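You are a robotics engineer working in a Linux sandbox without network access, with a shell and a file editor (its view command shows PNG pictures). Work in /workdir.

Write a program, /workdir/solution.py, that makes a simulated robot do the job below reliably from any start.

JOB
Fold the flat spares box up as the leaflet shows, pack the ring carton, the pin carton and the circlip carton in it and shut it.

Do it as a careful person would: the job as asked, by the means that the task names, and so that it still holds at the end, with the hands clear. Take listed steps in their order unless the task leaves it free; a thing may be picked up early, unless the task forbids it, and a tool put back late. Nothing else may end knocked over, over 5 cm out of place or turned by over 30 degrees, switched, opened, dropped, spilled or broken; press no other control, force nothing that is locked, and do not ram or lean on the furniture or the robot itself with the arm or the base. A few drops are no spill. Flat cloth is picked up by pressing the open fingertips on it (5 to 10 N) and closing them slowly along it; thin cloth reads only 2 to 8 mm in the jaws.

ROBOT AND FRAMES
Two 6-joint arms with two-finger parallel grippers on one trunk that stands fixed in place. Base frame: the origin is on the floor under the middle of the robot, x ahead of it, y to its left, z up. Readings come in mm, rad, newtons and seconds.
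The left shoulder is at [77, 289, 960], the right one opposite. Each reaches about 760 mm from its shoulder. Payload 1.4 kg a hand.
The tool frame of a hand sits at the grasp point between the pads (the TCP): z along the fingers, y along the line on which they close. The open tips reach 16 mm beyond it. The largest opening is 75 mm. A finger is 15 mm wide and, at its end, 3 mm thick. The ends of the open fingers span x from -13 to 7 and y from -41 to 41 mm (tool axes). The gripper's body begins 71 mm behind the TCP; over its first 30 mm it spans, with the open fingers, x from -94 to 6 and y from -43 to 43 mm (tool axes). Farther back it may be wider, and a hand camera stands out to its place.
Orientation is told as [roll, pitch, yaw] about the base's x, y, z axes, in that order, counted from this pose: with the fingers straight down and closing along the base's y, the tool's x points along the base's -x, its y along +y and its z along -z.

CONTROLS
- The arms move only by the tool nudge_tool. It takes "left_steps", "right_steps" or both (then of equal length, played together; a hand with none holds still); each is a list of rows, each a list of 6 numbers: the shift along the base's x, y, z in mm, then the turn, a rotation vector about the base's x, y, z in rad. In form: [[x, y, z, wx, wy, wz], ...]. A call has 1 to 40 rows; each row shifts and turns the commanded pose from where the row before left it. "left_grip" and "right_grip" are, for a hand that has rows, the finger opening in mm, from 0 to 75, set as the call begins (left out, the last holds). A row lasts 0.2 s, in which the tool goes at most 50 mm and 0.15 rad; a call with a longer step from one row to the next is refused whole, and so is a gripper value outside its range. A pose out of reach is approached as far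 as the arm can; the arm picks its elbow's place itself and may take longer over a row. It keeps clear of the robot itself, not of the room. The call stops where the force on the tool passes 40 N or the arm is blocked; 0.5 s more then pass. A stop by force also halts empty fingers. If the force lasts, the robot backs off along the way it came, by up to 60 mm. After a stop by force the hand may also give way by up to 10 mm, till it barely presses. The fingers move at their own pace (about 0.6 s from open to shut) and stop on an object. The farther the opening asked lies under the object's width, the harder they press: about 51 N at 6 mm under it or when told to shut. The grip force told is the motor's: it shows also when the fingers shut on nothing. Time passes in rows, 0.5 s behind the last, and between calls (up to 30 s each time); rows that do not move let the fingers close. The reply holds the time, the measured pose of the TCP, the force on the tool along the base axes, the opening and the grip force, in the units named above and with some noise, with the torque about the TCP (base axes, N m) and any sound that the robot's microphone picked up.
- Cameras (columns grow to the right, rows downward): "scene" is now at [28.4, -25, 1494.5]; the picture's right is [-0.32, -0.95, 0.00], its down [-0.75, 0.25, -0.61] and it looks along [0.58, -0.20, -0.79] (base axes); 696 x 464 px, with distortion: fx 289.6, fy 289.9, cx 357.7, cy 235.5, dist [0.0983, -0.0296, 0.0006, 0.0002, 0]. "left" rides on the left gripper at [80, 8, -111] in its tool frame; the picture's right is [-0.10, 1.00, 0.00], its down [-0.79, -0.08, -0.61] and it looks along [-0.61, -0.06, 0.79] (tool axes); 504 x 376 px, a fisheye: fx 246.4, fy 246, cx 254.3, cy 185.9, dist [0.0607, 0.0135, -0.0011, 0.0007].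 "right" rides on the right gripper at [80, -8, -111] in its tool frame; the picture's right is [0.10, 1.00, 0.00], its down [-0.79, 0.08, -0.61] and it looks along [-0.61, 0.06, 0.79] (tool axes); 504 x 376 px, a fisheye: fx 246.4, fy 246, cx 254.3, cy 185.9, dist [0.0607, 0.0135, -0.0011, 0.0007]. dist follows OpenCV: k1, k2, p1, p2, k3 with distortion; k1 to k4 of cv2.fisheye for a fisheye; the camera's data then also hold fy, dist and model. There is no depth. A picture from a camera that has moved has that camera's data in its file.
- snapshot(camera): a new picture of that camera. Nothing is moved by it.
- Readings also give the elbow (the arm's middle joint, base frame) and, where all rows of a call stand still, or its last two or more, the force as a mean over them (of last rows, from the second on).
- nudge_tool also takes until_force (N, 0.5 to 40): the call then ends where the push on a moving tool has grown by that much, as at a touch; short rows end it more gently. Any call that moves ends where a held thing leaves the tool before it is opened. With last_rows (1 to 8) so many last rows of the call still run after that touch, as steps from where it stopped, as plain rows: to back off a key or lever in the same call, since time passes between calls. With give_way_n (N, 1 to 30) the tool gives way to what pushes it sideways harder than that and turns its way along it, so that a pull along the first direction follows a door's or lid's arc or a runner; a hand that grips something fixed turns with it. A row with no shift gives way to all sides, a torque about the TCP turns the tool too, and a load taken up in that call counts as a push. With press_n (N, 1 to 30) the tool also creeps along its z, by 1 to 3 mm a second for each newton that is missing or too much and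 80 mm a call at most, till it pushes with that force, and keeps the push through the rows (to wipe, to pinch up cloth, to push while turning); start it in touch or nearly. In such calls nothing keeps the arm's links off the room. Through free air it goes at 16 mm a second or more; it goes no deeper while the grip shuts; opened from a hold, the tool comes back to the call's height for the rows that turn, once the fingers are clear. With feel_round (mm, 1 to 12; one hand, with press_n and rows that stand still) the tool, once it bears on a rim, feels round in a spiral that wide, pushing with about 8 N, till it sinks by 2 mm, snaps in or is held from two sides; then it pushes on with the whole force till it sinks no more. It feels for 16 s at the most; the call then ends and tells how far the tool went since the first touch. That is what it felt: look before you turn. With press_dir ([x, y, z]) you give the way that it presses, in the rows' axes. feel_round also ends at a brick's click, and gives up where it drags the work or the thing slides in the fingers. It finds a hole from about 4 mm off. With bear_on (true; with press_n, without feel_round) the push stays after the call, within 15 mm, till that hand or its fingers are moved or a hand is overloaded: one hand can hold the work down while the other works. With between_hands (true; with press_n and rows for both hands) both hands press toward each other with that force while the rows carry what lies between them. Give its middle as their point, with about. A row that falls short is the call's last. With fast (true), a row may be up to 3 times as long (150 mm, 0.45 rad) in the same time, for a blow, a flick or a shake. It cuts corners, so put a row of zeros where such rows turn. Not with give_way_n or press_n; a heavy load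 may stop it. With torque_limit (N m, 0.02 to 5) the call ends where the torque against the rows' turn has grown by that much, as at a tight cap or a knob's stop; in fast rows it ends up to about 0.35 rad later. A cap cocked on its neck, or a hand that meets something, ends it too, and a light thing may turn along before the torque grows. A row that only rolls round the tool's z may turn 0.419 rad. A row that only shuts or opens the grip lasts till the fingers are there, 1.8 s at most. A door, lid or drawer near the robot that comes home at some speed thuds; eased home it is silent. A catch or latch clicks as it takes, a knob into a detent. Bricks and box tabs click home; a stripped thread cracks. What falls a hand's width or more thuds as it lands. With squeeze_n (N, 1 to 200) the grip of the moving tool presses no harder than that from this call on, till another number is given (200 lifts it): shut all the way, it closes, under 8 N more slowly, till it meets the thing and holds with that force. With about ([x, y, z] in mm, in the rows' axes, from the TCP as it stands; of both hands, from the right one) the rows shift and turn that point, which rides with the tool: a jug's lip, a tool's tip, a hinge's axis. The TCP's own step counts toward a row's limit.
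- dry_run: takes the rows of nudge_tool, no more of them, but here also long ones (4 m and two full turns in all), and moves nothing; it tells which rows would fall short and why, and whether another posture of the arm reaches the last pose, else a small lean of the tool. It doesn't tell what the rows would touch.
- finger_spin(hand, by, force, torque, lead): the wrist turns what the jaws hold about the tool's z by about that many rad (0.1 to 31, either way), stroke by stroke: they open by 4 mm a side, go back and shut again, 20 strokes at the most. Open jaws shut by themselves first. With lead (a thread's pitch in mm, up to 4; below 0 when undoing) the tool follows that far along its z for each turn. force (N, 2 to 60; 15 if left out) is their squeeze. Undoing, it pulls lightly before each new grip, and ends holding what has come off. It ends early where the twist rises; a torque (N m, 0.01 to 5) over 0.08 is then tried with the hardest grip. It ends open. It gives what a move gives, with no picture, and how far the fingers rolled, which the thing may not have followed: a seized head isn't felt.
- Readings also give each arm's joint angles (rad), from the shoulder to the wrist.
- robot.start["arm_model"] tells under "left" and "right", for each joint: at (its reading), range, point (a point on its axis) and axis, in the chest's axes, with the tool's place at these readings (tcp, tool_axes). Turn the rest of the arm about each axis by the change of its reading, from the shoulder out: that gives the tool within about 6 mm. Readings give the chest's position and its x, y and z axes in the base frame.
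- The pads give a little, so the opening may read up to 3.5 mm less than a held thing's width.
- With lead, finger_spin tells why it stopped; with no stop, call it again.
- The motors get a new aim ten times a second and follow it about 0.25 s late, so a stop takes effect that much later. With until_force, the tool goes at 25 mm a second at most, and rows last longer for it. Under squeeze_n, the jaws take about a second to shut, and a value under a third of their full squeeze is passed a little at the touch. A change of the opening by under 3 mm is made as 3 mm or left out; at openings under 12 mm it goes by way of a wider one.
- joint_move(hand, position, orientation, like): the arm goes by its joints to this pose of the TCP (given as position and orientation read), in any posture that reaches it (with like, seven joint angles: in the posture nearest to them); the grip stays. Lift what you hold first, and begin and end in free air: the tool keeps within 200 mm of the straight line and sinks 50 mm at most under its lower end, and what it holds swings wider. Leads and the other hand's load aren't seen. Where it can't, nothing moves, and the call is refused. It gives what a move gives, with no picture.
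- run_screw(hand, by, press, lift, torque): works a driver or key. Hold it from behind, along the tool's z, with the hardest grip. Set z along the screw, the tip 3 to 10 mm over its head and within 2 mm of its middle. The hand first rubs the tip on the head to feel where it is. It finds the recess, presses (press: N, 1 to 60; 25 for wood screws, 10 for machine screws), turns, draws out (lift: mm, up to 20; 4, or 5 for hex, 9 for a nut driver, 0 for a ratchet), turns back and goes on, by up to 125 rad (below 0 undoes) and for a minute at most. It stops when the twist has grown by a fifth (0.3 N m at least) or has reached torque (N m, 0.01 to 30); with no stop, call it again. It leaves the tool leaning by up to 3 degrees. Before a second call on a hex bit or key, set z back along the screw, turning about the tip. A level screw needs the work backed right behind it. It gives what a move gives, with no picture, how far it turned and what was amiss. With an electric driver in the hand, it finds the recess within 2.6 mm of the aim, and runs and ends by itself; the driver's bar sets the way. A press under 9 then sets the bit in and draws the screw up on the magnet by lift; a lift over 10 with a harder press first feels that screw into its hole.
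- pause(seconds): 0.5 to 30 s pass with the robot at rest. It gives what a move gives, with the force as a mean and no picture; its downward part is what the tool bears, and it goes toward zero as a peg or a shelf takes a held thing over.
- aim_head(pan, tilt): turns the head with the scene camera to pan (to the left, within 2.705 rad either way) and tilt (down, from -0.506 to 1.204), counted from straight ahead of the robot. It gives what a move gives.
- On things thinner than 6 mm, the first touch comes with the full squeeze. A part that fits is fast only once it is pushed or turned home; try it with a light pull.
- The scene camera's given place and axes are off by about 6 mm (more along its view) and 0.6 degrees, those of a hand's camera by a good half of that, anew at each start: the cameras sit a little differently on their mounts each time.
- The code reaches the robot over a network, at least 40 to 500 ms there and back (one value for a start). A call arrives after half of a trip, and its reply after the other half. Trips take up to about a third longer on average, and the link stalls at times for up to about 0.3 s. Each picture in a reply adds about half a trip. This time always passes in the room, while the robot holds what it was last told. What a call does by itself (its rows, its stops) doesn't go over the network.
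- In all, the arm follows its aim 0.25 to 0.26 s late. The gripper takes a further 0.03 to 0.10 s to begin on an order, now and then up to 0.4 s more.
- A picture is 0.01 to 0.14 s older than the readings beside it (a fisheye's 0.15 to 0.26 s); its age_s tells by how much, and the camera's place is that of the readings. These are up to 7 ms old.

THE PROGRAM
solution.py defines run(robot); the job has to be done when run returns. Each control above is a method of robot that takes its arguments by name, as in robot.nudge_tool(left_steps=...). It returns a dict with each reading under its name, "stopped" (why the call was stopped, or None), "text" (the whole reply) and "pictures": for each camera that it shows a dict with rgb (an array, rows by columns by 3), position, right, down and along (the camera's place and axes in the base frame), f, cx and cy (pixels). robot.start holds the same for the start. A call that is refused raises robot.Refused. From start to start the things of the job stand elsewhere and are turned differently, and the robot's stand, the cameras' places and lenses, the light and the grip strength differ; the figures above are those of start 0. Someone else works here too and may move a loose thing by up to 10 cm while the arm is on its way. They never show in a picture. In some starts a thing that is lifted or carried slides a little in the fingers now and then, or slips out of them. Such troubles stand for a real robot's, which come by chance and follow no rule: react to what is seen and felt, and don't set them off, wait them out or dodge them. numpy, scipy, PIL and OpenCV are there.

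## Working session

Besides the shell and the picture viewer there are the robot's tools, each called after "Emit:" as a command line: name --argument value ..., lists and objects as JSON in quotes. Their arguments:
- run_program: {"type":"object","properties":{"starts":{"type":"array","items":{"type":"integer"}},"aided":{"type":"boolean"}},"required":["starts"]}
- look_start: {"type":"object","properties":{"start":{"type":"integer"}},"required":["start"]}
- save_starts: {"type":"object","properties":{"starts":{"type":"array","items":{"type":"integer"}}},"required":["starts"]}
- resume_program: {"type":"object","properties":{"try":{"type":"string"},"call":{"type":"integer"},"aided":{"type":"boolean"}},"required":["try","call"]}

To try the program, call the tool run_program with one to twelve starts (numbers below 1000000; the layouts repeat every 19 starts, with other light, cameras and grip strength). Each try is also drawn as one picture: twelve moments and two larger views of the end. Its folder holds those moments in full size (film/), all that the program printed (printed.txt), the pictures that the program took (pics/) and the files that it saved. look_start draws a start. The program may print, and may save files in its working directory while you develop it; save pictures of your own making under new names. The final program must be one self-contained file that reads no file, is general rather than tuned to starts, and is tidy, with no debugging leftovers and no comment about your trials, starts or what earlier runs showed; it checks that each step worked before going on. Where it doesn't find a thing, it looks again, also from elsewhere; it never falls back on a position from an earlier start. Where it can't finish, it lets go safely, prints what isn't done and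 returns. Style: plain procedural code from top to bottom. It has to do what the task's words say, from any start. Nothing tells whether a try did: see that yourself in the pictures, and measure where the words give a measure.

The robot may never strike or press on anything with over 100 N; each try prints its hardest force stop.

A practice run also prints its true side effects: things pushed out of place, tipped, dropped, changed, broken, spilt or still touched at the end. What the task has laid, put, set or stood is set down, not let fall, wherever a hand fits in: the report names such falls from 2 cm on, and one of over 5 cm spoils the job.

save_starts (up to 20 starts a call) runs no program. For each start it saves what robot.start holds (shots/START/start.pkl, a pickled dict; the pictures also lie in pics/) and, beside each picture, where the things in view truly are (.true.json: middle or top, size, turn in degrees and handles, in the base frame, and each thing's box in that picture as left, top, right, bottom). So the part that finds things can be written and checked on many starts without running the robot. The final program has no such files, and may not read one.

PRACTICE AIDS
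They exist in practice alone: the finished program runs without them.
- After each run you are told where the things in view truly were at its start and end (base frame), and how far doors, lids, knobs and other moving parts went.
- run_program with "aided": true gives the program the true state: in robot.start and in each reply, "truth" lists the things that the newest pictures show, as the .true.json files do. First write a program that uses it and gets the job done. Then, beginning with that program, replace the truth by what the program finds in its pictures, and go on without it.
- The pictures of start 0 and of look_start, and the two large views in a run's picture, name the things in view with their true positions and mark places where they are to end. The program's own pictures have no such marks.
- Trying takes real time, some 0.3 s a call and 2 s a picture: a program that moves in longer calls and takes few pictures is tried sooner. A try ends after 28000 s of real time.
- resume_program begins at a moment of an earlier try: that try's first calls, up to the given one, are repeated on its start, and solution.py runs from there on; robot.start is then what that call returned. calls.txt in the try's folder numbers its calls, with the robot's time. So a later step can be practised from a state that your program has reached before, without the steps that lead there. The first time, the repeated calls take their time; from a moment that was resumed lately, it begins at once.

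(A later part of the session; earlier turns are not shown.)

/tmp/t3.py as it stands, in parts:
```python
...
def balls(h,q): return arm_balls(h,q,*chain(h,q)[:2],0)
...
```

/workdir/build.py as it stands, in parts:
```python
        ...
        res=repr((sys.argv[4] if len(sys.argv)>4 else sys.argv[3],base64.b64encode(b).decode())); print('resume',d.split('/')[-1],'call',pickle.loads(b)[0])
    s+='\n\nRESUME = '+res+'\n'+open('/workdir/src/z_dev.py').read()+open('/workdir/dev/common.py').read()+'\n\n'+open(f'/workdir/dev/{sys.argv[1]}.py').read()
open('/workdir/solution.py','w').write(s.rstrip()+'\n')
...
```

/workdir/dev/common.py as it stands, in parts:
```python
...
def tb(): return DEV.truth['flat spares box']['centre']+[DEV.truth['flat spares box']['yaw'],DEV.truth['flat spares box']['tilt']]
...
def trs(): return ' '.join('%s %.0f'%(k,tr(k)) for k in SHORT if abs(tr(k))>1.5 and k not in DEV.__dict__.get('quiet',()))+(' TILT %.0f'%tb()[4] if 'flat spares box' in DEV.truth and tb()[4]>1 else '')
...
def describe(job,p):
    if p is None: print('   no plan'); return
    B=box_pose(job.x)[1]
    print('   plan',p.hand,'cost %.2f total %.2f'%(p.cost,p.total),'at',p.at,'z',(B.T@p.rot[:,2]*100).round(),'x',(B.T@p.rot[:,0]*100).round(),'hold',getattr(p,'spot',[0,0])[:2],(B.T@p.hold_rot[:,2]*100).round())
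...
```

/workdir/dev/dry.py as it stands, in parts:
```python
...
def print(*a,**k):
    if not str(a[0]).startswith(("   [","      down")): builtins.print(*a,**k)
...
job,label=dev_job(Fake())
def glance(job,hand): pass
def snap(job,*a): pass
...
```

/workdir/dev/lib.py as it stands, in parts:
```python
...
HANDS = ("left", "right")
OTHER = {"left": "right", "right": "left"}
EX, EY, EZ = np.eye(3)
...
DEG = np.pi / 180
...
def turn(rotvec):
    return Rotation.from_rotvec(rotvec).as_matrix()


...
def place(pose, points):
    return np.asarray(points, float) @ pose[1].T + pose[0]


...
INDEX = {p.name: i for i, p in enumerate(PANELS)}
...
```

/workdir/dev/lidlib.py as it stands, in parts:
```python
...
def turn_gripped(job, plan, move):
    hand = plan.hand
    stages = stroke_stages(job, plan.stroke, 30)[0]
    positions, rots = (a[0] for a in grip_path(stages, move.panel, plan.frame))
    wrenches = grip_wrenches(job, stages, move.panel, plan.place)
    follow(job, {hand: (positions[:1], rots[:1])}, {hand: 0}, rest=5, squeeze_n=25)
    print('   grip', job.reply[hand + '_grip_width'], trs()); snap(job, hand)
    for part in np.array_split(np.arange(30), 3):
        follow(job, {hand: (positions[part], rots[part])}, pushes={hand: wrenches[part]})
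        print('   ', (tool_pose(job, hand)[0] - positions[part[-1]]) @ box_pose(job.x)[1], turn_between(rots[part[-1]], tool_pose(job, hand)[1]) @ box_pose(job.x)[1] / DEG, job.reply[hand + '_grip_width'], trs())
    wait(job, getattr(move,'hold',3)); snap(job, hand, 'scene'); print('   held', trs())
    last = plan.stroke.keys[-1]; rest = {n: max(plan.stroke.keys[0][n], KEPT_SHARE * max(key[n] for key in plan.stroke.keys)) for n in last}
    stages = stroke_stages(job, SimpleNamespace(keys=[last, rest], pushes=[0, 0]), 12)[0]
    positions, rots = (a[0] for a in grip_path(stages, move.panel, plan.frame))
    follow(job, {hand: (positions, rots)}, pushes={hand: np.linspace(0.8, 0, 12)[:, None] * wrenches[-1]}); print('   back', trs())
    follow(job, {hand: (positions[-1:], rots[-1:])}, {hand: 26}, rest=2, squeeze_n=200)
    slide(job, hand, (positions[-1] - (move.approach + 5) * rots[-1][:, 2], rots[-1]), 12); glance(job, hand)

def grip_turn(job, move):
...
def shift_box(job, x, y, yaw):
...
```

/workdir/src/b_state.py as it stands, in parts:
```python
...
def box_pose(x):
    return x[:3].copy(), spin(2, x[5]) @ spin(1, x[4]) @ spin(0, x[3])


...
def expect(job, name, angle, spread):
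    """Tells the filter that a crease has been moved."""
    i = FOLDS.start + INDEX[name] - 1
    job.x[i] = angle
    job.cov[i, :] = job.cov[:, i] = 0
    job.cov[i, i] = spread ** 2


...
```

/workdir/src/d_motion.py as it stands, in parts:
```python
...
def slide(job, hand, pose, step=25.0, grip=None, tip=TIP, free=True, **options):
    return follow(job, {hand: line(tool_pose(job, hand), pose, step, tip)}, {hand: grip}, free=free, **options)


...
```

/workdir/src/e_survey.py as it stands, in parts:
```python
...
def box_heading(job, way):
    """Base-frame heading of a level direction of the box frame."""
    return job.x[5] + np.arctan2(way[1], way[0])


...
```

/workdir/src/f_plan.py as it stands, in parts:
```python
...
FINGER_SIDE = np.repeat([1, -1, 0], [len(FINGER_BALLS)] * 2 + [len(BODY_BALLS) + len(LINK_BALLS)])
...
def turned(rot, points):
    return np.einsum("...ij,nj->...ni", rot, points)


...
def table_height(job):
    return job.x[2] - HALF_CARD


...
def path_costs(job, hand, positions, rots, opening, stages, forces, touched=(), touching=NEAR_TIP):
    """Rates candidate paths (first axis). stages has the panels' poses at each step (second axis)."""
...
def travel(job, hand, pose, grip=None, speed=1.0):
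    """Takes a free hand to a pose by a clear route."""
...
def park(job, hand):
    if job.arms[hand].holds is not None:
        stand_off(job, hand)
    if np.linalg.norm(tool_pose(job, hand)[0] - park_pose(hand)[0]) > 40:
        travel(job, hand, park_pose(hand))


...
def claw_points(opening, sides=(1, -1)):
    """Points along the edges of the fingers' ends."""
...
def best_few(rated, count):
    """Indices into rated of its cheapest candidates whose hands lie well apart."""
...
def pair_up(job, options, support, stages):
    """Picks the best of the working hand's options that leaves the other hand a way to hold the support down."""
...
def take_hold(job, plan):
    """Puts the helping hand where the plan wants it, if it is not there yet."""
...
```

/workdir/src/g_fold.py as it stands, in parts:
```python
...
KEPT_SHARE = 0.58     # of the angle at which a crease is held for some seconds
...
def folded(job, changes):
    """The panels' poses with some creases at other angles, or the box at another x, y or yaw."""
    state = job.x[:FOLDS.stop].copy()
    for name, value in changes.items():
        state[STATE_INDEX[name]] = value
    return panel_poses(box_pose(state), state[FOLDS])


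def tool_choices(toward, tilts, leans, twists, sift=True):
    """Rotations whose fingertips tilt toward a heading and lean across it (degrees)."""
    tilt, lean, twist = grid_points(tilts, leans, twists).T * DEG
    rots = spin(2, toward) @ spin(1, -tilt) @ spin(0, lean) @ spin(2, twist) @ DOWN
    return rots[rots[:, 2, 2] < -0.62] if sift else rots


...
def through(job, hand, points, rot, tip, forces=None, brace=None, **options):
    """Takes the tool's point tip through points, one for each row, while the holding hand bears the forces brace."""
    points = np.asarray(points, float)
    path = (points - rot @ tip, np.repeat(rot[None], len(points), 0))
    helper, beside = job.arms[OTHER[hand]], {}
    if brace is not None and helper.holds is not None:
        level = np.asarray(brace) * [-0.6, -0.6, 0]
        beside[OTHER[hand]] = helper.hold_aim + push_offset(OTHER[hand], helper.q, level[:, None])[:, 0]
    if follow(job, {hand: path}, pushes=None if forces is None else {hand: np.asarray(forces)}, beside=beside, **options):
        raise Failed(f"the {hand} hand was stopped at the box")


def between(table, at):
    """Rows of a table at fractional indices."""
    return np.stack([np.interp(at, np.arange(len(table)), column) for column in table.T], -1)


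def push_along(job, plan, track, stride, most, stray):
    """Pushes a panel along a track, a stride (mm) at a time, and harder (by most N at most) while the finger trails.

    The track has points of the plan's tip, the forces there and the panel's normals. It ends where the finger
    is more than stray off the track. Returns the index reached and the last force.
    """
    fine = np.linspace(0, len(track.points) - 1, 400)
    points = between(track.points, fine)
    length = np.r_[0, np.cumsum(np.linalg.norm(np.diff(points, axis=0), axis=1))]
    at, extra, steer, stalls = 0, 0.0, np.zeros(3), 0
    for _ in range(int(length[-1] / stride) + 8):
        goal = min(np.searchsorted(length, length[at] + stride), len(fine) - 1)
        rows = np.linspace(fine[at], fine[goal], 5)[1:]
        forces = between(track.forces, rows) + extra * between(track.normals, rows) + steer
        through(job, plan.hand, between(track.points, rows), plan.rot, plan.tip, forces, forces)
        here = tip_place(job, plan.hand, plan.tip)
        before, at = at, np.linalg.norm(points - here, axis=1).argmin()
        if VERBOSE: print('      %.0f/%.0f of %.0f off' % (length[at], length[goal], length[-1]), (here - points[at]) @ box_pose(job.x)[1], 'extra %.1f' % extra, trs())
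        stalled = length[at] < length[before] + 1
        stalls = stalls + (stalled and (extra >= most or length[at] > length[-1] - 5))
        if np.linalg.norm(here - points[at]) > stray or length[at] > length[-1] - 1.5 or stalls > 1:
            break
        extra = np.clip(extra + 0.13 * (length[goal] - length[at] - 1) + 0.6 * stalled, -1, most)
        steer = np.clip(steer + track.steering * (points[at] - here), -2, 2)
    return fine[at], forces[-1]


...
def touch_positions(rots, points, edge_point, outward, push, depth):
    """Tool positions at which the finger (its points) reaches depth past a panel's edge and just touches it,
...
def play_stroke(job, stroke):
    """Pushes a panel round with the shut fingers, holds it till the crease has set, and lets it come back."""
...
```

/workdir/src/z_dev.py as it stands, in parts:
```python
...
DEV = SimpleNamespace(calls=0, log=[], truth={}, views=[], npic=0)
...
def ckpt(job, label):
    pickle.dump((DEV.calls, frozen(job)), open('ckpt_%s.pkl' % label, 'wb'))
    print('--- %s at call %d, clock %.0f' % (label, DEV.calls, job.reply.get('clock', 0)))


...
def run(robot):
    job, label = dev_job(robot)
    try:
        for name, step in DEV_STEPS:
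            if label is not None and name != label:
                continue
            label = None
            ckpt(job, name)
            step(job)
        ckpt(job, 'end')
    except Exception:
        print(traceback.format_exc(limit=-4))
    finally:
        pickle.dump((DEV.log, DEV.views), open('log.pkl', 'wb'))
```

Emit:
resume_program --try "058_start4" --call 429 --aided true

```text
start 4: the program ran to its end; ended at 951 s after 13 calls; force stops 0; side effects: kit box front is still touched; kit box inner is still touched; kit box flap is still touched; picture: runs/059_start4/film.png
truly, at the start (base frame, mm): flat spares box middle [372.0, 136.0, 741.0], turned 2.0 degrees; ring carton middle [448.0, -132.0, 749.0], turned 167.0 degrees; flat spares box inside top [372.0, 137.0, 743.0], turned 2.0 degrees; pin carton middle [535.0, -189.0, 750.0], turned -83.0 degrees; circlip carton middle [525.0, -75.0, 749.0], turned -74.0 degrees; flat spares box left side middle [251.0, 132.0, 741.0], turned to 0.0 degrees (shut 90.0, open 0.0); flat spares box left front ear middle [255.0, 34.0, 741.0], turned to -0.0 degrees (shut 90.0, open 0.0); flat spares box front wall middle [375.0, 40.0, 741.0], turned to -0.0 degrees (shut 90.0, open 0.0); flat spares box wall top middle [376.0, 13.0, 741.0], turned to -0.0 degrees (shut 90.0, open 0.0); flat spares box inner wall middle [377.0, -14.0, 741.0], turned to -0.0 degrees (shut 90.0, open 0.0); flat spares box left back ear middle [248.0, 227.0, 741.0], turned to 0.0 degrees (shut 90.0, open 0.0); flat spares box back wall middle [369.0, 231.0, 741.0], turned to -0.0 degrees (shut 90.0, open 0.0); flat spares box right side middle [492.0, 140.0, 741.0], turned to 0.0 degrees (shut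 90.0, open 0.0); flat spares box right front ear middle [496.0, 42.0, 741.0], turned to -0.0 degrees (shut 90.0, open 0.0); flat spares box right back ear middle [489.0, 235.0, 741.0], turned to 0.0 degrees (shut 90.0, open 0.0); flat spares box left lid wing middle [255.0, 321.0, 741.0], turned to 0.0 degrees (shut 90.0, open 0.0)
truly, at the end (base frame, mm): flat spares box middle [419.0, 139.0, 742.0], turned 51.0 degrees; ring carton middle [448.0, -132.0, 749.0], turned 167.0 degrees; flat spares box inside top [418.0, 140.0, 743.0], turned 51.0 degrees; circlip carton middle [525.0, -75.0, 749.0], turned -74.0 degrees; flat spares box wall top middle [473.0, 96.0, 790.0], turned to 82.2 degrees (shut 90.0, open 0.0); flat spares box inner wall middle [470.0, 98.0, 767.0], turned to 98.3 degrees (shut 90.0, open 0.0); flat spares box front wall middle [475.0, 94.0, 766.0], turned to 89.6 degrees (shut 90.0, open 0.0); flat spares box lid flap middle [237.0, 287.0, 785.0], turned to 123.0 degrees (shut 90.0, open 0.0); flat spares box lid middle [276.0, 256.0, 757.0], turned to 14.1 degrees (shut 90.0, open 0.0); flat spares box left front ear middle [430.0, 43.0, 766.0], turned to 89.6 degrees (shut 90.0, open 0.0); flat spares box right front ear middle [515.0, 148.0, 766.0], turned to 89.6 degrees (shut 90.0, open 0.0); flat spares box right lid wing middle [337.0, 328.0, 775.0], turned to 84.5 degrees (shut 90.0, open 0.0); flat spares box left lid wing middle [217.0, 181.0, 775.0], turned to 79.2 degrees (shut 90.0, open 0.0); flat spares box left side middle [358.0, 64.0, 766.0], turned to 88.8 degrees (shut 90.0, open 0.0); flat spares box right side middle [481.0, 214.0, 766.0], turned to 88.8 degrees (shut 90.0, open 0.0); flat spares box back wall middle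 [345.0, 200.0, 742.0], turned to -1.3 degrees (shut 90.0, open 0.0)
truly, parts that move: flat spares box left side turns from 90 (shut) to 0 (open) degrees: 0 at the start, 0 to 88.8 on the way, 88.8 at the end; flat spares box left front ear turns from 90 (shut) to 0 (open) degrees: -0 at the start, -0 to 89.9 on the way, 89.6 at the end; flat spares box front wall turns from 90 (shut) to 0 (open) degrees: -0 at the start, -0 to 90 on the way, 89.6 at the end; flat spares box wall top turns from 90 (shut) to 0 (open) degrees: -0 at the start, -0 to 82.2 on the way, 82.2 at the end; flat spares box inner wall turns from 90 (shut) to 0 (open) degrees: -0 at the start, -0 to 99.2 on the way, 98.3 at the end; flat spares box left back ear turns from 90 (shut) to 0 (open) degrees: 0 at the start, 0 to 91.3 on the way, 91 at the end; flat spares box back wall turns from 90 (shut) to 0 (open) degrees: -0 at the start, -1.5 to 90.5 on the way, -1.3 at the end; flat spares box right side turns from 90 (shut) to 0 (open) degrees: 0 at the start, 0 to 88.8 on the way, 88.8 at the end
```

```bash
cd /workdir && ./p
```

```text
== 059_start4
--- flap at call 429, clock 903
   plan left cost 0.43 total 0.46 at (array([ 20., 272.]), 15, np.int64(1), {'back': 8, 'lid': 4, 'flap': 125}) z [ 26. -59. -77.] x [-97. -16. -21.] hold [  0. -68.] [0. 0. 0.]
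 431 l 0.87/137 box 423 131 740.9 y50.6 (419 138 y51) bk 38 lid 18 flp -7
   grip 8.6 bk 38 lid 17 flp -7 w- 79 w+ 84
    [-0.4 -0.8 -0.7] [-0.  -0.2 -0.4] 2.4 lid 18 flp 32 w- 79 w+ 84
    [-0.4 -2.9 -0.6] [-0.7  0.1 -0.6] 2.4 lid 18 flp 76 w- 79 w+ 84
    [-0.3 -4.4 -4.3] [-1.1  0.2 -0.3] 2.4 lid 14 flp 123 w- 79 w+ 84
   held lid 14 flp 123 w- 79 w+ 84
Traceback (most recent call last):
  File "solution.py", line 1933, in flap
    grip_turn(job, SimpleNamespace(panel='flap', ways=ways, grips=[(np.array([u, 272.]), EY, [-30, -15, 0, 15, 30]) for u in (-20, 0, 20)], touched=[], approach=45, support='front', hold=28))
    ~~~~~~~~~^^^^^^^^^^^^^^^^^^^^^^^^^^^^^^^^^^^^^^^^^^^^^^^^^^^^^^^^^^^^^^^^^^^^^^^^^^^^^^^^^^^^^^^^^^^^^^^^^^^^^^^^^^^^^^^^^^^^^^^^^^^^^^^^^^^^^^^^^^^^^^^^^^^^^^^^^^^^^^^^^^^^^^^^^^^^^^^^^^
  File "solution.py", line 1883, in grip_turn
    turn_gripped(job, plan, move)
    ~~~~~~~~~~~~^^^^^^^^^^^^^^^^^
  File "solution.py", line 1870, in turn_gripped
    follow(job, {hand: (positions, rots)}, pushes={hand: np.linspace(0.8, 0, 12)[:, None] * wrenches[-1]}); print('   back', trs())
    ~~~~~~^^^^^^^^^^^^^^^^^^^^^^^^^^^^^^^^^^^^^^^^^^^^^^^^^^^^^^^^^^^^^^^^^^^^^^^^^^^^^^^^^^^^^^^^^^^^^^^^
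  File "solution.py", line 778, in follow
    raise Failed(f"the {hand} hand cannot reach where it is needed")
<run_path>.Failed: the left hand cannot reach where it is needed
```

```bash
cd /workdir && python3 - <<'E'
for f in ('dev/lidlib.py','dev/y7.py'):
    s=open(f).read()
    s=s.replace("rest = {n: max(plan.stroke.keys[0][n], KEPT_SHARE * max(key[n] for key in plan.stroke.keys)) for n in last}","rest = {n: min(last[n], max(plan.stroke.keys[0][n], KEPT_SHARE * max(key[n] for key in plan.stroke.keys))) for n in last}")
    open(f,'w').write(s)
s=open('src/z_dev.py').read()
s=s.replace("        print(traceback.format_exc(limit=-4))\n","        print(''.join(l for l in traceback.format_exc(limit=-4).splitlines(True) if l.startswith('  File') or not l.startswith(' ')))\n        ckpt(job, 'fail')\n")
open('src/z_dev.py','w').write(s)
E
./build.py y7 058_start4 end flap && python3 dev/dry.py
```

```text
resume 058_start4 call 429
--- flap
   plan left cost 0.43 total 0.46 at (array([ 20., 272.]), 15, np.int64(1), {'back': 8, 'lid': 4, 'flap': 125}) z [ 26. -59. -77.] x [-97. -16. -21.] hold [  0. -68.] [0. 0. 0.]
   grip 8 
    [-0.6  8.9 -3.2] [ 3.4 -0.1 -0.3] 8 
    [-2.1  6.8 -0.9] [ 1.6  0.5 -0.2] 8 
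    [-0.1 -1.7 -4.5] [-0.7 -0.2  0.3] 8 
   held 
   back 
```

Emit:
resume_program --try "058_start4" --call 429 --aided true

```text
start 4: the program ran to its end; ended at 964 s after 22 calls; force stops 0; side effects: kit box front is still touched; kit box inner is still touched; picture: runs/060_start4/film.png
truly, at the start (base frame, mm): flat spares box middle [372.0, 136.0, 741.0], turned 2.0 degrees; ring carton middle [448.0, -132.0, 749.0], turned 167.0 degrees; flat spares box inside top [372.0, 137.0, 743.0], turned 2.0 degrees; pin carton middle [535.0, -189.0, 750.0], turned -83.0 degrees; circlip carton middle [525.0, -75.0, 749.0], turned -74.0 degrees; flat spares box left side middle [251.0, 132.0, 741.0], turned to 0.0 degrees (shut 90.0, open 0.0); flat spares box left front ear middle [255.0, 34.0, 741.0], turned to -0.0 degrees (shut 90.0, open 0.0); flat spares box front wall middle [375.0, 40.0, 741.0], turned to -0.0 degrees (shut 90.0, open 0.0); flat spares box wall top middle [376.0, 13.0, 741.0], turned to -0.0 degrees (shut 90.0, open 0.0); flat spares box inner wall middle [377.0, -14.0, 741.0], turned to -0.0 degrees (shut 90.0, open 0.0); flat spares box left back ear middle [248.0, 227.0, 741.0], turned to 0.0 degrees (shut 90.0, open 0.0); flat spares box back wall middle [369.0, 231.0, 741.0], turned to -0.0 degrees (shut 90.0, open 0.0); flat spares box right side middle [492.0, 140.0, 741.0], turned to 0.0 degrees (shut 90.0, open 0.0); flat spares box right front ear middle [496.0, 42.0, 741.0], turned to -0.0 degrees (shut 90.0, open 0.0); flat spares box right back ear middle [489.0, 235.0, 741.0], turned to 0.0 degrees (shut 90.0, open 0.0); flat spares box left lid wing middle [255.0, 321.0, 741.0], turned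 to 0.0 degrees (shut 90.0, open 0.0)
truly, at the end (base frame, mm): flat spares box middle [419.0, 139.0, 742.0], turned 51.0 degrees; ring carton middle [448.0, -132.0, 749.0], turned 167.0 degrees; flat spares box inside top [418.0, 140.0, 743.0], turned 51.0 degrees; circlip carton middle [525.0, -75.0, 749.0], turned -74.0 degrees; flat spares box wall top middle [473.0, 96.0, 790.0], turned to 82.0 degrees (shut 90.0, open 0.0); flat spares box inner wall middle [470.0, 98.0, 767.0], turned to 98.4 degrees (shut 90.0, open 0.0); flat spares box front wall middle [475.0, 94.0, 766.0], turned to 89.6 degrees (shut 90.0, open 0.0); flat spares box lid flap middle [227.0, 295.0, 804.0], turned to 69.9 degrees (shut 90.0, open 0.0); flat spares box left front ear middle [430.0, 43.0, 766.0], turned to 89.6 degrees (shut 90.0, open 0.0); flat spares box right front ear middle [515.0, 149.0, 766.0], turned to 89.6 degrees (shut 90.0, open 0.0); flat spares box left side middle [359.0, 64.0, 766.0], turned to 88.8 degrees (shut 90.0, open 0.0); flat spares box right side middle [481.0, 214.0, 766.0], turned to 88.8 degrees (shut 90.0, open 0.0); flat spares box lid middle [277.0, 254.0, 765.0], turned to 13.0 degrees (shut 90.0, open 0.0); flat spares box left lid wing middle [219.0, 179.0, 783.0], turned to 79.2 degrees (shut 90.0, open 0.0); flat spares box right lid wing middle [338.0, 326.0, 783.0], turned to 84.5 degrees (shut 90.0, open 0.0); flat spares box left back ear middle [323.0, 127.0, 767.0], turned to 91.0 degrees (shut 90.0, open 0.0)
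truly, parts that move: flat spares box left side turns from 90 (shut) to 0 (open) degrees: 0 at the start, 0 to 88.8 on the way, 88.8 at the end; flat spares box left front ear turns from 90 (shut) to 0 (open) degrees: -0 at the start, -0 to 89.6 on the way, 89.6 at the end; flat spares box front wall turns from 90 (shut) to 0 (open) degrees: -0 at the start, -0 to 89.6 on the way, 89.6 at the end; flat spares box wall top turns from 90 (shut) to 0 (open) degrees: -0 at the start, -0 to 82.1 on the way, 82 at the end; flat spares box inner wall turns from 90 (shut) to 0 (open) degrees: -0 at the start, -0 to 98.4 on the way, 98.4 at the end; flat spares box left back ear turns from 90 (shut) to 0 (open) degrees: 0 at the start, 0 to 91 on the way, 91 at the end; flat spares box back wall turns from 90 (shut) to 0 (open) degrees: -0 at the start, -0.5 to 37.9 on the way, -0.5 at the end; flat spares box right side turns from 90 (shut) to 0 (open) degrees: 0 at the start, 0 to 88.8 on the way, 88.8 at the end
```

```bash
cd /workdir && ./p
```

```text
== 060_start4
--- flap at call 429, clock 903
   plan left cost 0.43 total 0.46 at (array([ 20., 272.]), 15, np.int64(1), {'back': 8, 'lid': 4, 'flap': 125}) z [ 26. -59. -77.] x [-97. -16. -21.] hold [  0. -68.] [0. 0. 0.]
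 431 l 0.84/137 box 423 131 740.9 y50.4 (419 138 y51) bk 38 lid 18 flp -7
   grip 13.2 bk 38 lid 18 flp -7 w- 79 w+ 84
    [ 1.9 -0.6  0.5] [ 0.1 -0.6 -0.1] 2.4 lid 19 flp 32 w- 79 w+ 84
    [ 1.1 -3.  -1. ] [-0.5 -0.1 -0.3] 2.4 lid 19 flp 77 w- 79 w+ 84
    [ 0.5 -5.  -4.6] [-1.4  0.1 -0.4] 2.4 lid 12 flp 123 w- 79 w+ 84
   held lid 13 flp 124 w- 79 w+ 84
   back lid 13 flp 70 w- 79 w+ 84
 448 l 0.21/15 box 423 131 740.9 y50.4 (419 139 y51) lid 13 flp 70 w- 79 w+ 84
 450 l 0.21/20 box 423 131 740.9 y50.4 (419 139 y51) lid 13 flp 70 w- 79 w+ 84
lid 13 flp 70 w- 79 w+ 84
--- end at call 451, clock 964
```

```bash
cd /workdir && grep -n "SimpleNamespace(panel" dev/x4.py dev/y5.py | cut -c1-420; cat dev/lidlib.py > dev/y8.py; cat >> dev/y8.py <<'E'
def press(job):
    expect(job,'back',3*DEG,.02)
    K = lambda b, l, f: dict(back=b * DEG, lid=l * DEG, flap=f * DEG)
    play_stroke(job, SimpleNamespace(panel='flap', keys=[K(3, 13, 70), K(1, 8, 110), K(0, 2, 150), K(0, 0, 176)], pushes=[1, 4, 5, 7], spots=[np.array([u, 292.]) for u in (0, -25, 25)], outward=EY, depth=12, by_tip=0, stride=14, thrust=0.8, extra=3, back=0.3, support='front'))
    snap(job,'scene'); print(trs())
VERBOSE = True
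DEV_STEPS = [('press', press)]
DEV.quiet = 's- s+ fe- fe+ fr rim in be- be+'.split()
E
./build.py y8 060_start4 end press && python3 dev/dry.py VERBOSE=False
```

```text
dev/x4.py:8:            else: play_stroke(job,SimpleNamespace(panel=name,keys=[{name:now},{name:140*DEG}],pushes=[3,3.4],spots=spots,outward=s*EX,depth=11,by_tip=0,stride=18,thrust=1,extra=3,back=.25,support='floor'))
dev/x4.py:23:                play_stroke(job,SimpleNamespace(panel=name,keys=keys,pushes=[.9]*4,spots=[np.array([s*141,sv*(68.3+46)])],outward=s*EX,depth=27,by_tip=3,stride=24,thrust=0,extra=1.2,back=.3,support='floor'))
dev/x4.py:30:        play_stroke(job,SimpleNamespace(panel=name,keys=[{name:now},{name:92*DEG}],pushes=[1,1.5],spots=[np.array([s*144.6,v]) for v in (0,-30,30)],outward=s*EX,depth=11,by_tip=0,stride=24,thrust=0,extra=1,back=.25,support='floor'))
dev/y5.py:102:        play_stroke(job, SimpleNamespace(panel=name, keys=[{name: now}, {name: 110 * DEG}, {name: 155 * DEG}], pushes=[.4, .9, 1], spots=[np.array([s * 141, 68.3 + 42])], outward=s * EX, depth=20, by_tip=0, stride=24, thrust=0, extra=1.2, back=.2, support='floor'))
dev/y5.py:125:    grip_turn(job, SimpleNamespace(panel=name, ways=ways, grips=[(np.array([s * 117, 219.]), EY, [-s * a for a in (0, 10, 20, 30)])], touched=['lid', '~flap'], back=.6))
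dev/y5.py:129:    grip_turn(job, SimpleNamespace(panel='flap', ways=ways, grips=[(np.array([u, 272.]), EY, [-30, -15, 0, 15, 30]) for u in (-20, 0, 20)], touched=[], back=.6))
resume 060_start4 call 451
--- press
   plan left cost 0.05 total 0.05 at [ 25. 292.] z [  0.  24. -97.] x [-100.    0.   -0.] hold [  0. -68.] [0. 0. 0.]
      held 
```

Emit:
resume_program --try "060_start4" --call 451 --aided true

```text
start 4: the program ran to its end; ended at 987 s after 14 calls; force stops 0; side effects: kit box front is still touched; kit box inner is still touched; picture: runs/061_start4/film.png
truly, at the start (base frame, mm): flat spares box middle [372.0, 136.0, 741.0], turned 2.0 degrees; ring carton middle [448.0, -132.0, 749.0], turned 167.0 degrees; flat spares box inside top [372.0, 137.0, 743.0], turned 2.0 degrees; pin carton middle [535.0, -189.0, 750.0], turned -83.0 degrees; circlip carton middle [525.0, -75.0, 749.0], turned -74.0 degrees; flat spares box left side middle [251.0, 132.0, 741.0], turned to 0.0 degrees (shut 90.0, open 0.0); flat spares box left front ear middle [255.0, 34.0, 741.0], turned to -0.0 degrees (shut 90.0, open 0.0); flat spares box front wall middle [375.0, 40.0, 741.0], turned to -0.0 degrees (shut 90.0, open 0.0); flat spares box wall top middle [376.0, 13.0, 741.0], turned to -0.0 degrees (shut 90.0, open 0.0); flat spares box inner wall middle [377.0, -14.0, 741.0], turned to -0.0 degrees (shut 90.0, open 0.0); flat spares box left back ear middle [248.0, 227.0, 741.0], turned to 0.0 degrees (shut 90.0, open 0.0); flat spares box back wall middle [369.0, 231.0, 741.0], turned to -0.0 degrees (shut 90.0, open 0.0); flat spares box right side middle [492.0, 140.0, 741.0], turned to 0.0 degrees (shut 90.0, open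 0.0); flat spares box right front ear middle [496.0, 42.0, 741.0], turned to -0.0 degrees (shut 90.0, open 0.0); flat spares box right back ear middle [489.0, 235.0, 741.0], turned to 0.0 degrees (shut 90.0, open 0.0); flat spares box left lid wing middle [255.0, 321.0, 741.0], turned to 0.0 degrees (shut 90.0, open 0.0)
truly, at the end (base frame, mm): flat spares box middle [420.0, 139.0, 742.0], turned 51.0 degrees; ring carton middle [448.0, -132.0, 749.0], turned 167.0 degrees; flat spares box inside top [419.0, 140.0, 744.0], turned 51.0 degrees; circlip carton middle [525.0, -75.0, 749.0], turned -74.0 degrees; flat spares box wall top middle [473.0, 96.0, 790.0], turned to 82.1 degrees (shut 90.0, open 0.0); flat spares box inner wall middle [471.0, 98.0, 767.0], turned to 98.4 degrees (shut 90.0, open 0.0); flat spares box front wall middle [476.0, 94.0, 766.0], turned to 89.6 degrees (shut 90.0, open 0.0); flat spares box lid flap middle [231.0, 293.0, 785.0], turned to 102.6 degrees (shut 90.0, open 0.0); flat spares box left front ear middle [430.0, 43.0, 766.0], turned to 89.6 degrees (shut 90.0, open 0.0); flat spares box right front ear middle [516.0, 149.0, 766.0], turned to 89.6 degrees (shut 90.0, open 0.0); flat spares box lid middle [276.0, 256.0, 756.0], turned to 6.6 degrees (shut 90.0, open 0.0); flat spares box right lid wing middle [335.0, 329.0, 774.0], turned to 84.5 degrees (shut 90.0, open 0.0); flat spares box left side middle [359.0, 64.0, 766.0], turned to 88.8 degrees (shut 90.0, open 0.0); flat spares box right side middle [481.0, 214.0, 766.0], turned to 88.8 degrees (shut 90.0, open 0.0); flat spares box left lid wing middle [216.0, 182.0, 774.0], turned to 79.2 degrees (shut 90.0, open 0.0); flat spares box left back ear middle [323.0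, 128.0, 767.0], turned to 91.0 degrees (shut 90.0, open 0.0)
truly, parts that move: flat spares box left side turns from 90 (shut) to 0 (open) degrees: 0 at the start, 0 to 88.8 on the way, 88.8 at the end; flat spares box left front ear turns from 90 (shut) to 0 (open) degrees: -0 at the start, -0 to 89.6 on the way, 89.6 at the end; flat spares box front wall turns from 90 (shut) to 0 (open) degrees: -0 at the start, -0 to 89.6 on the way, 89.6 at the end; flat spares box wall top turns from 90 (shut) to 0 (open) degrees: -0 at the start, -0 to 82.1 on the way, 82.1 at the end; flat spares box inner wall turns from 90 (shut) to 0 (open) degrees: -0 at the start, -0 to 98.4 on the way, 98.4 at the end; flat spares box left back ear turns from 90 (shut) to 0 (open) degrees: 0 at the start, 0 to 91 on the way, 91 at the end; flat spares box back wall turns from 90 (shut) to 0 (open) degrees: -0 at the start, -1.5 to 37.9 on the way, -1.5 at the end; flat spares box right side turns from 90 (shut) to 0 (open) degrees: 0 at the start, 0 to 88.8 on the way, 88.8 at the end
```

```bash
cd /workdir && ./p
```

```text
== 061_start4
--- press at call 451, clock 964
   plan left cost 0.05 total 0.05 at [ 25. 292.] z [  0.  24. -97.] x [-100.    0.   -0.] hold [  0. -68.] [0. 0. 0.]
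 453 l 0.96/102 box 425 133 740.8 y49.8 (419 139 y51) lid 13 flp 70 w+ 84
      20/14 of 75 off [-1.6 -3.2  2.6] extra 0.0 lid 14 flp 98 w- 79 w+ 84
      35/34 of 75 off [-2.1  0.7 -0.4] extra -0.9 lid 10 flp 118 w- 79 w+ 84
      48/49 of 75 off [-2.6  5.3 -2.2] extra -1.0 lid 5 flp 130 w- 79 w+ 84
      64/62 of 75 off [-0.4  0.2 -0. ] extra -1.0 flp 155 w- 79 w+ 84
      73/75 of 75 off [-0.  -0.4  0. ] extra -1.0 flp 172 w- 79 w+ 84
      73/75 of 75 off [ 0.1 -0.5  0.1] extra -0.9 flp 172 w- 79 w+ 84
      73/75 of 75 off [-0.1 -0.4  0. ] extra -0.2 flp 172 w- 79 w+ 84
      held flp 172 w- 79 w+ 84
 464 l 1.00/112 box 424 133 740.9 y50.1 (420 139 y51) lid 7 flp 103 w- 79 w+ 84
lid 7 flp 103 w- 79 w+ 84
--- end at call 465, clock 987
```

```bash
cd /workdir && cat dev/lidlib.py > dev/y9.py; cat >> dev/y9.py <<'E'
K = lambda b, l, f: dict(back=b * DEG, lid=l * DEG, flap=f * DEG)
def raise2(job):
    expect(job,'back',0*DEG,.02)
    ways = [[K(0, 7, 103), K(b, 10, f)] for b, f in ((55, 75),)]
    grip_turn(job, SimpleNamespace(panel='flap', ways=ways, grips=[(np.array([u, 272.]), EY, [-30, -15, 0, 15, 30]) for u in (-20, 0, 20)], touched=[], approach=45, support='front', hold=2))
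VERBOSE = True
DEV_STEPS = [('raise2', raise2)]
DEV.quiet = 's- s+ fe- fe+ fr rim in be- be+'.split()
E
./build.py y9 061_start4 end raise2 && python3 dev/dry.py "
def t(job):
    expect(job,'back',0*DEG,.02)
    for b,l,f in ((30,10,90),(40,10,85),(45,10,75),(55,10,65),(60,10,55)):
        m=SimpleNamespace(panel='flap', ways=[[K(0,7,103),K(b,l,f)]], grips=[(np.array([u, 272.]), EY, [-45,-30, -15, 0, 15, 30,45]) for u in (-20, 20)], touched=[], approach=45, support='front')
        try: p=plan_grip(job,m); print(b,l,f,p.hand,'%.1f %.1f'%(p.cost,p.total),p.at[1:3])
        except Failed as e: print(b,l,f,e)
    for s in (-1,1):
      for b,l in ((30,10),(45,10),(60,10),(80,10)):
        n='wing'+TAG[s]
        m=SimpleNamespace(panel=n, ways=[[{'back':0,'lid':7*DEG},{'back':b*DEG,'lid':l*DEG}]], grips=[(np.array([s*112, 200.]), s*EX, s*np.array([-15,0,15,30,45,60,75]))], touched=[], approach=45, support='front')
        try: p=plan_grip(job,m); print(n,b,l,p.hand,'%.1f %.1f'%(p.cost,p.total),p.at[1:3])
        except Failed as e: print(n,b,l,e)
DEV_STEPS=[('raise2',t)]
"
```

```text
resume 061_start4 call 465
--- raise2
30 10 90 the hands cannot both get at the box
40 10 85 the hands cannot both get at the box
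45 10 75 the hands cannot both get at the box
55 10 65 the hands cannot both get at the box
60 10 55 the hands cannot both get at the box
wing- 30 10 right 2.8 5.9 (np.int64(15), np.int64(0))
wing- 45 10 the hands cannot both get at the box
wing- 60 10 the hands cannot both get at the box
wing- 80 10 the hands cannot both get at the box
wing+ 30 10 left 0.1 0.1 (np.int64(30), np.int64(1))
wing+ 45 10 the hands cannot both get at the box
wing+ 60 10 the hands cannot both get at the box
wing+ 80 10 the hands cannot both get at the box
```

```bash
cd /workdir && python3 - <<'E'
s=open('src/g_fold.py').read()
s=s.replace("""    path = (points - rot @ tip, np.repeat(rot[None], len(points), 0))
""","""    path = (points - rot @ tip, np.broadcast_to(rot, (len(points), 3, 3)))
""")
s=s.replace("""        through(job, plan.hand, between(track.points, rows), plan.rot, plan.tip, forces, forces)
""","""        rots = turn(between(getattr(track, "turns", 0 * track.points), rows)) @ plan.rot
        through(job, plan.hand, between(track.points, rows), rots, plan.tip, forces, forces)
""")
open('src/g_fold.py','w').write(s)
E
cat dev/lidlib.py > dev/y9.py; cat >> dev/y9.py <<'E'
def lid_track(job, rows, u, bases, count, points):
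    """rows: back, lid, the tool's pitch (degrees), how far past the edge, push"""
    rows = np.array(rows, float)
    length = np.r_[0, np.cumsum(np.abs(np.diff(rows[:, 0] + rows[:, 1])) + 1e-6)]
    table = np.stack([np.interp(np.linspace(0, length[-1], count), length, c) for c in rows.T], 1)
    stages = [folded(job, dict(back=b * DEG, lid=l * DEG)) for b, l in table[:, :2]]
    turns = table[:, 2:3] * DEG * box_pose(job.x)[1][:, 0]
    rots = turn(turns) @ bases[:, None]
    positions, normals = [], []
    for k, poses in enumerate(stages):
        origin, axes = poses[INDEX['lid']]
        position = touch_positions(rots[:, k], points, place((origin, axes), [u, 252.6, 0]), axes[:, 1], axes[:, 2], table[k, 3])[0]
        low = position[:, 2] + turned(rots[:, k], points[points[:, 2] == 16])[..., 2].min(1) - table_height(job)
        positions.append(position + np.maximum(3 - low, 0)[:, None] * EZ); normals.append(axes[:, 2])
    normals = np.array(normals)
    return SimpleNamespace(stages=stages, points=np.stack(positions, 1), rots=rots, turns=turns, normals=normals, forces=table[:, 4:] * normals, steering=0.08, table=table)

def plan_lid(job, rows, held):
    bases = tool_choices(box_heading(job, -EY), [0], np.arange(-42, 43, 14), np.arange(0, 360, 30))
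    options = []
    for u in (-40, 0, 40):
        t = lid_track(job, rows, u, bases, 9, claw_points(0)[::3])
        positions = np.concatenate([t.points[:, :1] - 35 * t.rots[:, :1, :, 2], t.points], 1); rots = np.concatenate([t.rots[:, :1], t.rots], 1)
        n = 1 + int((t.table[:, :2].sum(1) <= held).sum())
        for hand in HANDS:
            rated = path_costs(job, hand, positions, rots, 0, t.stages[:1] + t.stages, np.vstack([np.zeros(3), t.forces]), ['lid', 'flap'], FINGER_SIDE != 0)
            rated.costs += 1.5 * (1 + bases[rated.keep, 2, 2]) + 0.003 * abs(u)
            options += [SimpleNamespace(hand=hand, cost=rated.costs[i], balls=rated.balls[i, :n], aimed=rated.aimed[i, :n], rot=bases[rated.keep[i]], tip=np.zeros(3), at=u, points=t.points[0, :n - 1], forces=t.forces[:n - 1]) for i in best_few(rated, 6)]
    return pair_up(job, options, 'front', t.stages[:n - 1])

def lid_part(job, plan, rows):
    t = lid_track(job, rows, plan.at, plan.rot[None], 20, claw_points(0)); t.points, t.rots = t.points[0], t.rots[0]
    return t

ROWS = [(0, 7, -62, 14, 1), (25, 12, -45, 22, 1.5), (88, 18, -8, 35, 1.8), (90, 40, -5, 35, 1.8)]
ROWS2 = [(90, 40, -5, 35, 1.8), (90, 90, -5, 30, 2)]
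def up(job):
    expect(job,'back',0*DEG,.02)
    plan = plan_lid(job, ROWS + ROWS2, 131); describe(job, plan); hand = plan.hand; job.plan = plan
    take_hold(job, plan)
    t = lid_part(job, plan, ROWS)
    travel(job, hand, (t.points[0] - 35 * t.rots[0][:, 2], t.rots[0]), 0); glance(job, hand)
    t = lid_part(job, plan, ROWS)
    slide(job, hand, (t.points[0] - 2 * t.normals[0], t.rots[0]), 8); snap(job, 'scene')
    push_along(job, plan, t, 22, 2, 25); snap(job, 'scene'); print(trs())
def shut(job):
    plan = job.plan
    park(job, OTHER[plan.hand]); snap(job, 'scene'); print(trs(), tb())
    push_along(job, plan, lid_part(job, plan, ROWS2), 12, 4, 25); snap(job, 'scene'); print(trs(), tb())
VERBOSE = True
DEV_STEPS = [('turn', lambda job: (expect(job,'back',0*DEG,.02), shift_box(job, 400, 100, 8 * DEG))), ('up', up), ('shut', shut)]
DEV.quiet = 's- s+ fe- fe+ fr rim in be- be+'.split()
E
./build.py y9 061_start4 end turn && python3 dev/dry.py "VERBOSE=False; pairs()"
```

```text
resume 061_start4 call 465
--- turn
   shift right 0.06032987030479309 -40
--- up
     left 4.59 n 21 best hold 0.5 strain 0.0 gap 14 10 [  0. -68.  24.] min hold 0.4
     left 4.71 n 21 best hold 3.8 strain 0.0 gap 6 22 [  0. -68.  24.] min hold 0.4
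   plan left cost 4.59 total 7.20 at 0 z [ 24.  -0. -97.] x [-97.  -0. -24.] hold [  0. -68.] [   0.   -0. -100.]

--- shutTraceback (most recent call last):
  File "/workdir/dev/dry.py", line 52, in <module>
    label=None; print('---',name); step(job)
                                   ~~~~^^^^^
  File "solution.py", line 1978, in shut
  File "solution.py", line 1777, in tb
KeyError: 'flat spares box'
```

```bash
cd /workdir && python3 dev/dry.py "VERBOSE=False
def e(job): explain('left',3); plan_lid(job, ROWS + ROWS2, 131)
DEV_STEPS=[DEV_STEPS[0],('e',e)]" 2>&1 | cut -c1-260
```

```text
--- turn
   shift right 0.06032987030479309 -40
--- e
left 1 [15.]
left 51 room [47. 54. 68. 88. 87. 80. 73. 76. 84. 94.] room gaps [  4.6   4.5  15.4  45.2  82.2 100.2  99.3  86.2  66.8  52.1] card [46.6 40.4 45.  43.6 39.1 34.4 36.2 45.2 46.6 12.1]
left 50 room [47. 54. 68. 77. 81. 79. 72. 74. 82. 91.] room gaps [ 7.3 -8.6  5.3 16.9 58.7 89.3 97.  85.9 69.6 57.7] card [41.8 32.5 27.7 24.  19.1 20.8 25.5 37.5 42.9  9.1]
left 52 room [46. 56. 69. 85. 85. 82. 76. 79. 81. 74.] room gaps [ -4.2 -20.2  31.3  72.9  93.6 112.3 115.3 102.7  87.8  63.6] card [49.5 42.1 38.4 35.6 34.2 34.1 42.7 45.5 45.7 -2.2]
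left 2 [4.5 4.6]
left 50 room [46. 51. 68. 89. 86. 77. 69. 70. 77. 85.] room gaps [  7.3  -8.6  45.2  53.2  84.8 103.9  96.4  98.5 104.   79.8] card [74.2 55.3 51.2 47.2 45.2 44.3 45.5 53.8 52.7  9.1]
left 51 room [45. 52. 68. 87. 84. 77. 70. 71. 79. 88.] room gaps [ 20.4   4.5  55.1  77.5 100.6 100.9 105.  111.  100.7  79.6] card [81.2 55.9 55.  48.6 41.9 40.2 34.3 56.8 54.2 12.1]
left 52 room [44. 53. 68. 88. 86. 80. 73. 75. 81. 80.] room gaps [ -4.2 -20.2  59.9  85.   92.  109.  122.7 131.2 121.6  77.1] card [84.1 61.7 55.5 48.7 44.2 41.4 49.1 36.3 50.8 -2.2]
left 1 [4.5]
left 50 room [45. 50. 68. 86. 82. 73. 63. 63. 70. 77.] room gaps [  7.3  -8.6  67.8  91.5 116.9 101.2  91.9  92.7  98.6  79.8] card [66.9 44.5 40.6 38.6 37.3 33.4 28.4 31.4 39.5  9.1]
left 72 room [ 44.  51.  52.  51.  60.  77.  95. 103.  99.  98.] room gaps [-40.3 -52.5   8.7  85.7 144.9 146.4 122.4 114.3 108.9  68.9] card [46.9 21.1 12.5  9.5 12.3 12.8 15.  18.1 27.3 10.2]
left 62 room [ 43.  43.  65.  81.  88. 104.  96.  96. 103. 111.] room gaps [ -7.5 -22.   49.8  70.6  90.7 111.4 118.  116.  111.5  77. ] card [71.8 44.8 35.9 24.2 35.1 33.4 34.4 42.2 41.6 10.3]
```

```bash
cd /workdir && sed -i 's/(0, 7, -62, 14, 1)/(0, 7, -56, 12, 1)/' dev/y9.py && ./build.py y9 061_start4 end turn
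```

```text
resume 061_start4 call 465
```

Emit:
resume_program --try "061_start4" --call 465 --aided true

```text
start 4: the program ran to its end; ended at 1044 s after 38 calls; force stops 0; side effects: kit box front is still touched; kit box inner is still touched; kit box lid is still touched; picture: runs/062_start4/film.png
truly, at the start (base frame, mm): flat spares box middle [372.0, 136.0, 741.0], turned 2.0 degrees; ring carton middle [448.0, -132.0, 749.0], turned 167.0 degrees; flat spares box inside top [372.0, 137.0, 743.0], turned 2.0 degrees; pin carton middle [535.0, -189.0, 750.0], turned -83.0 degrees; circlip carton middle [525.0, -75.0, 749.0], turned -74.0 degrees; flat spares box left side middle [251.0, 132.0, 741.0], turned to 0.0 degrees (shut 90.0, open 0.0); flat spares box left front ear middle [255.0, 34.0, 741.0], turned to -0.0 degrees (shut 90.0, open 0.0); flat spares box front wall middle [375.0, 40.0, 741.0], turned to -0.0 degrees (shut 90.0, open 0.0); flat spares box wall top middle [376.0, 13.0, 741.0], turned to -0.0 degrees (shut 90.0, open 0.0); flat spares box inner wall middle [377.0, -14.0, 741.0], turned to -0.0 degrees (shut 90.0, open 0.0); flat spares box left back ear middle [248.0, 227.0, 741.0], turned to 0.0 degrees (shut 90.0, open 0.0); flat spares box back wall middle [369.0, 231.0, 741.0], turned to -0.0 degrees (shut 90.0, open 0.0); flat spares box right side middle [492.0, 140.0, 741.0], turned to 0.0 degrees (shut 90.0, open 0.0); flat spares box right front ear middle [496.0, 42.0, 741.0], turned to -0.0 degrees (shut 90.0, open 0.0); flat spares box right back ear middle [489.0, 235.0, 741.0], turned to 0.0 degrees (shut 90.0, open 0.0); flat spares box left lid wing middle [255.0, 321.0, 741.0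], turned to 0.0 degrees (shut 90.0, open 0.0)
truly, at the end (base frame, mm): flat spares box middle [395.0, 102.0, 742.0], turned 9.0 degrees; ring carton middle [448.0, -132.0, 749.0], turned 167.0 degrees; flat spares box inside top [395.0, 103.0, 743.0], turned 9.0 degrees; pin carton middle [535.0, -189.0, 750.0], turned -83.0 degrees; circlip carton middle [525.0, -75.0, 749.0], turned -74.0 degrees; flat spares box inner wall middle [405.0, 37.0, 767.0], turned to 99.2 degrees (shut 90.0, open 0.0); flat spares box front wall middle [406.0, 31.0, 766.0], turned to 89.6 degrees (shut 90.0, open 0.0); flat spares box wall top middle [405.0, 34.0, 790.0], turned to 81.3 degrees (shut 90.0, open 0.0); flat spares box lid flap middle [395.0, 101.0, 895.0], turned to 102.5 degrees (shut 90.0, open 0.0); flat spares box left front ear middle [338.0, 24.0, 766.0], turned to 89.6 degrees (shut 90.0, open 0.0); flat spares box lid middle [388.0, 147.0, 848.0], turned to 32.9 degrees (shut 90.0, open 0.0); flat spares box left lid wing middle [296.0, 115.0, 843.0], turned to 79.2 degrees (shut 90.0, open 0.0); flat spares box left side middle [299.0, 87.0, 766.0], turned to 88.8 degrees (shut 90.0, open 0.0); flat spares box right side middle [491.0, 116.0, 766.0], turned to 88.8 degrees (shut 90.0, open 0.0); flat spares box left back ear middle [315.0, 158.0, 766.0], turned to 91.0 degrees (shut 90.0, open 0.0); flat spares box back wall middle [384.0, 175.0, 766.0], turned to 84.6 degrees (shut 90.0, open 0.0)
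truly, parts that move: flat spares box left side turns from 90 (shut) to 0 (open) degrees: 0 at the start, 0 to 88.8 on the way, 88.8 at the end; flat spares box left front ear turns from 90 (shut) to 0 (open) degrees: -0 at the start, -0 to 89.6 on the way, 89.6 at the end; flat spares box front wall turns from 90 (shut) to 0 (open) degrees: -0 at the start, -0 to 89.8 on the way, 89.6 at the end; flat spares box wall top turns from 90 (shut) to 0 (open) degrees: -0 at the start, -0 to 82.1 on the way, 81.3 at the end; flat spares box inner wall turns from 90 (shut) to 0 (open) degrees: -0 at the start, -0 to 99.2 on the way, 99.2 at the end; flat spares box left back ear turns from 90 (shut) to 0 (open) degrees: 0 at the start, 0 to 91 on the way, 91 at the end; flat spares box back wall turns from 90 (shut) to 0 (open) degrees: -0 at the start, -1.5 to 84.6 on the way, 84.6 at the end; flat spares box right side turns from 90 (shut) to 0 (open) degrees: 0 at the start, 0 to 88.8 on the way, 88.8 at the end
```

```bash
cd /workdir && ./p
```

```text
== 062_start4
--- turn at call 465, clock 987
   shift right 0.06032987030479309 -40
 471 r 0.96/205 box 427 133 741.1 y50.0 (420 139 y51) bk 3 w- 79 w+ 84
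 477 r 0.99/137 box 401 97 741.0 y8.0 (395 102 y8) bk 4 flp 103
--- up at call 477, clock 1006
   plan left cost 0.45 total 3.74 at -40 z [   0.   -0. -100.] x [-100.   -0.   -0.] hold [  0. -68.] [   0.   -0. -100.]
 482 r 0.95/151 box 401 96 740.9 y7.5 (395 102 y8) bk 4 flp 103
 487 l 0.82/162 box 401 96 740.9 y7.7 (395 102 y8) lid 7 flp 102 w- 79
      27/23 of 326 off [-1.3 -2.3 -0.8] extra 0.0 lid 9 flp 102 w- 79 w+ 84
      51/50 of 326 off [ 0.2 -0.6  0.1] extra -0.7 lid 11 flp 102 w- 79 w+ 84
      74/73 of 326 off [ 0.5 -0.  -0.4] extra -0.9 lid 14 flp 102 w- 79 w+ 84
      97/97 of 326 off [ 0.7 -0.7 -0.2] extra -1.0 lid 16 flp 102 w- 79 w+ 84
      120/120 of 326 off [ 0.8 -0.2 -0.1] extra -1.0 lid 18 flp 102 w- 79 w+ 84
      144/143 of 326 off [ 1.3 -0.3 -0.6] extra -1.0 lid 21 flp 102 w- 79 w+ 84
      168/167 of 326 off [-2.1  0.3  0.4] extra -1.0 lid 22 flp 102 w- 79 w+ 84
      190/190 of 326 off [-2.1 -0.1  1.2] extra -1.0 lid 24 flp 102 w- 79 w+ 84
      212/212 of 326 off [-1.3 -0.3  1. ] extra -1.0 lid 26 flp 102 w- 79 w+ 84
      232/234 of 326 off [-2.   0.1 -0.7] extra -1.0 bk 62 lid 28 flp 102 w- 79 w+ 84
      253/254 of 326 off [ 0.8 -0.1 -0. ] extra -0.9 bk 62 lid 30 flp 102 w- 79 w+ 84
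      276/276 of 326 off [ 0.4  0.1 -0.1] extra -0.8 bk 75 lid 32 flp 102 w- 79 w+ 84
      295/298 of 326 off [-0.1  0.5 -0.9] extra -1.0 bk 82 lid 33 flp 102 w- 79 w+ 84
   [503] left hand out of reach, approached as far as the arm can: row 2 (row 2: the arm would meet the other arm; short by 5.0 mm and 0.035 rad)
Traceback (most recent call last):
  File "solution.py", line 1768, in run
  File "solution.py", line 1975, in up
  File "solution.py", line 1403, in push_along
  File "solution.py", line 1380, in through
<run_path>.Failed: the left hand was stopped at the box
--- fail at call 503, clock 1044
```

```bash
cd /workdir && sed -i 's/^ROWS2 = .*/ROWS2 = [(86, 30, -5, 35, 1.2), (90, 45, -5, 35, 1.2), (90, 90, -5, 30, 2)]/; s/^    park(job, OTHER\[plan.hand\]); snap/    expect(job,"back",85*DEG,.02); expect(job,"lid",33*DEG,.02); park(job, OTHER[plan.hand]); snap/' dev/y9.py && ./build.py y9 062_start4 fail shut
```

```text
resume 062_start4 call 503
```

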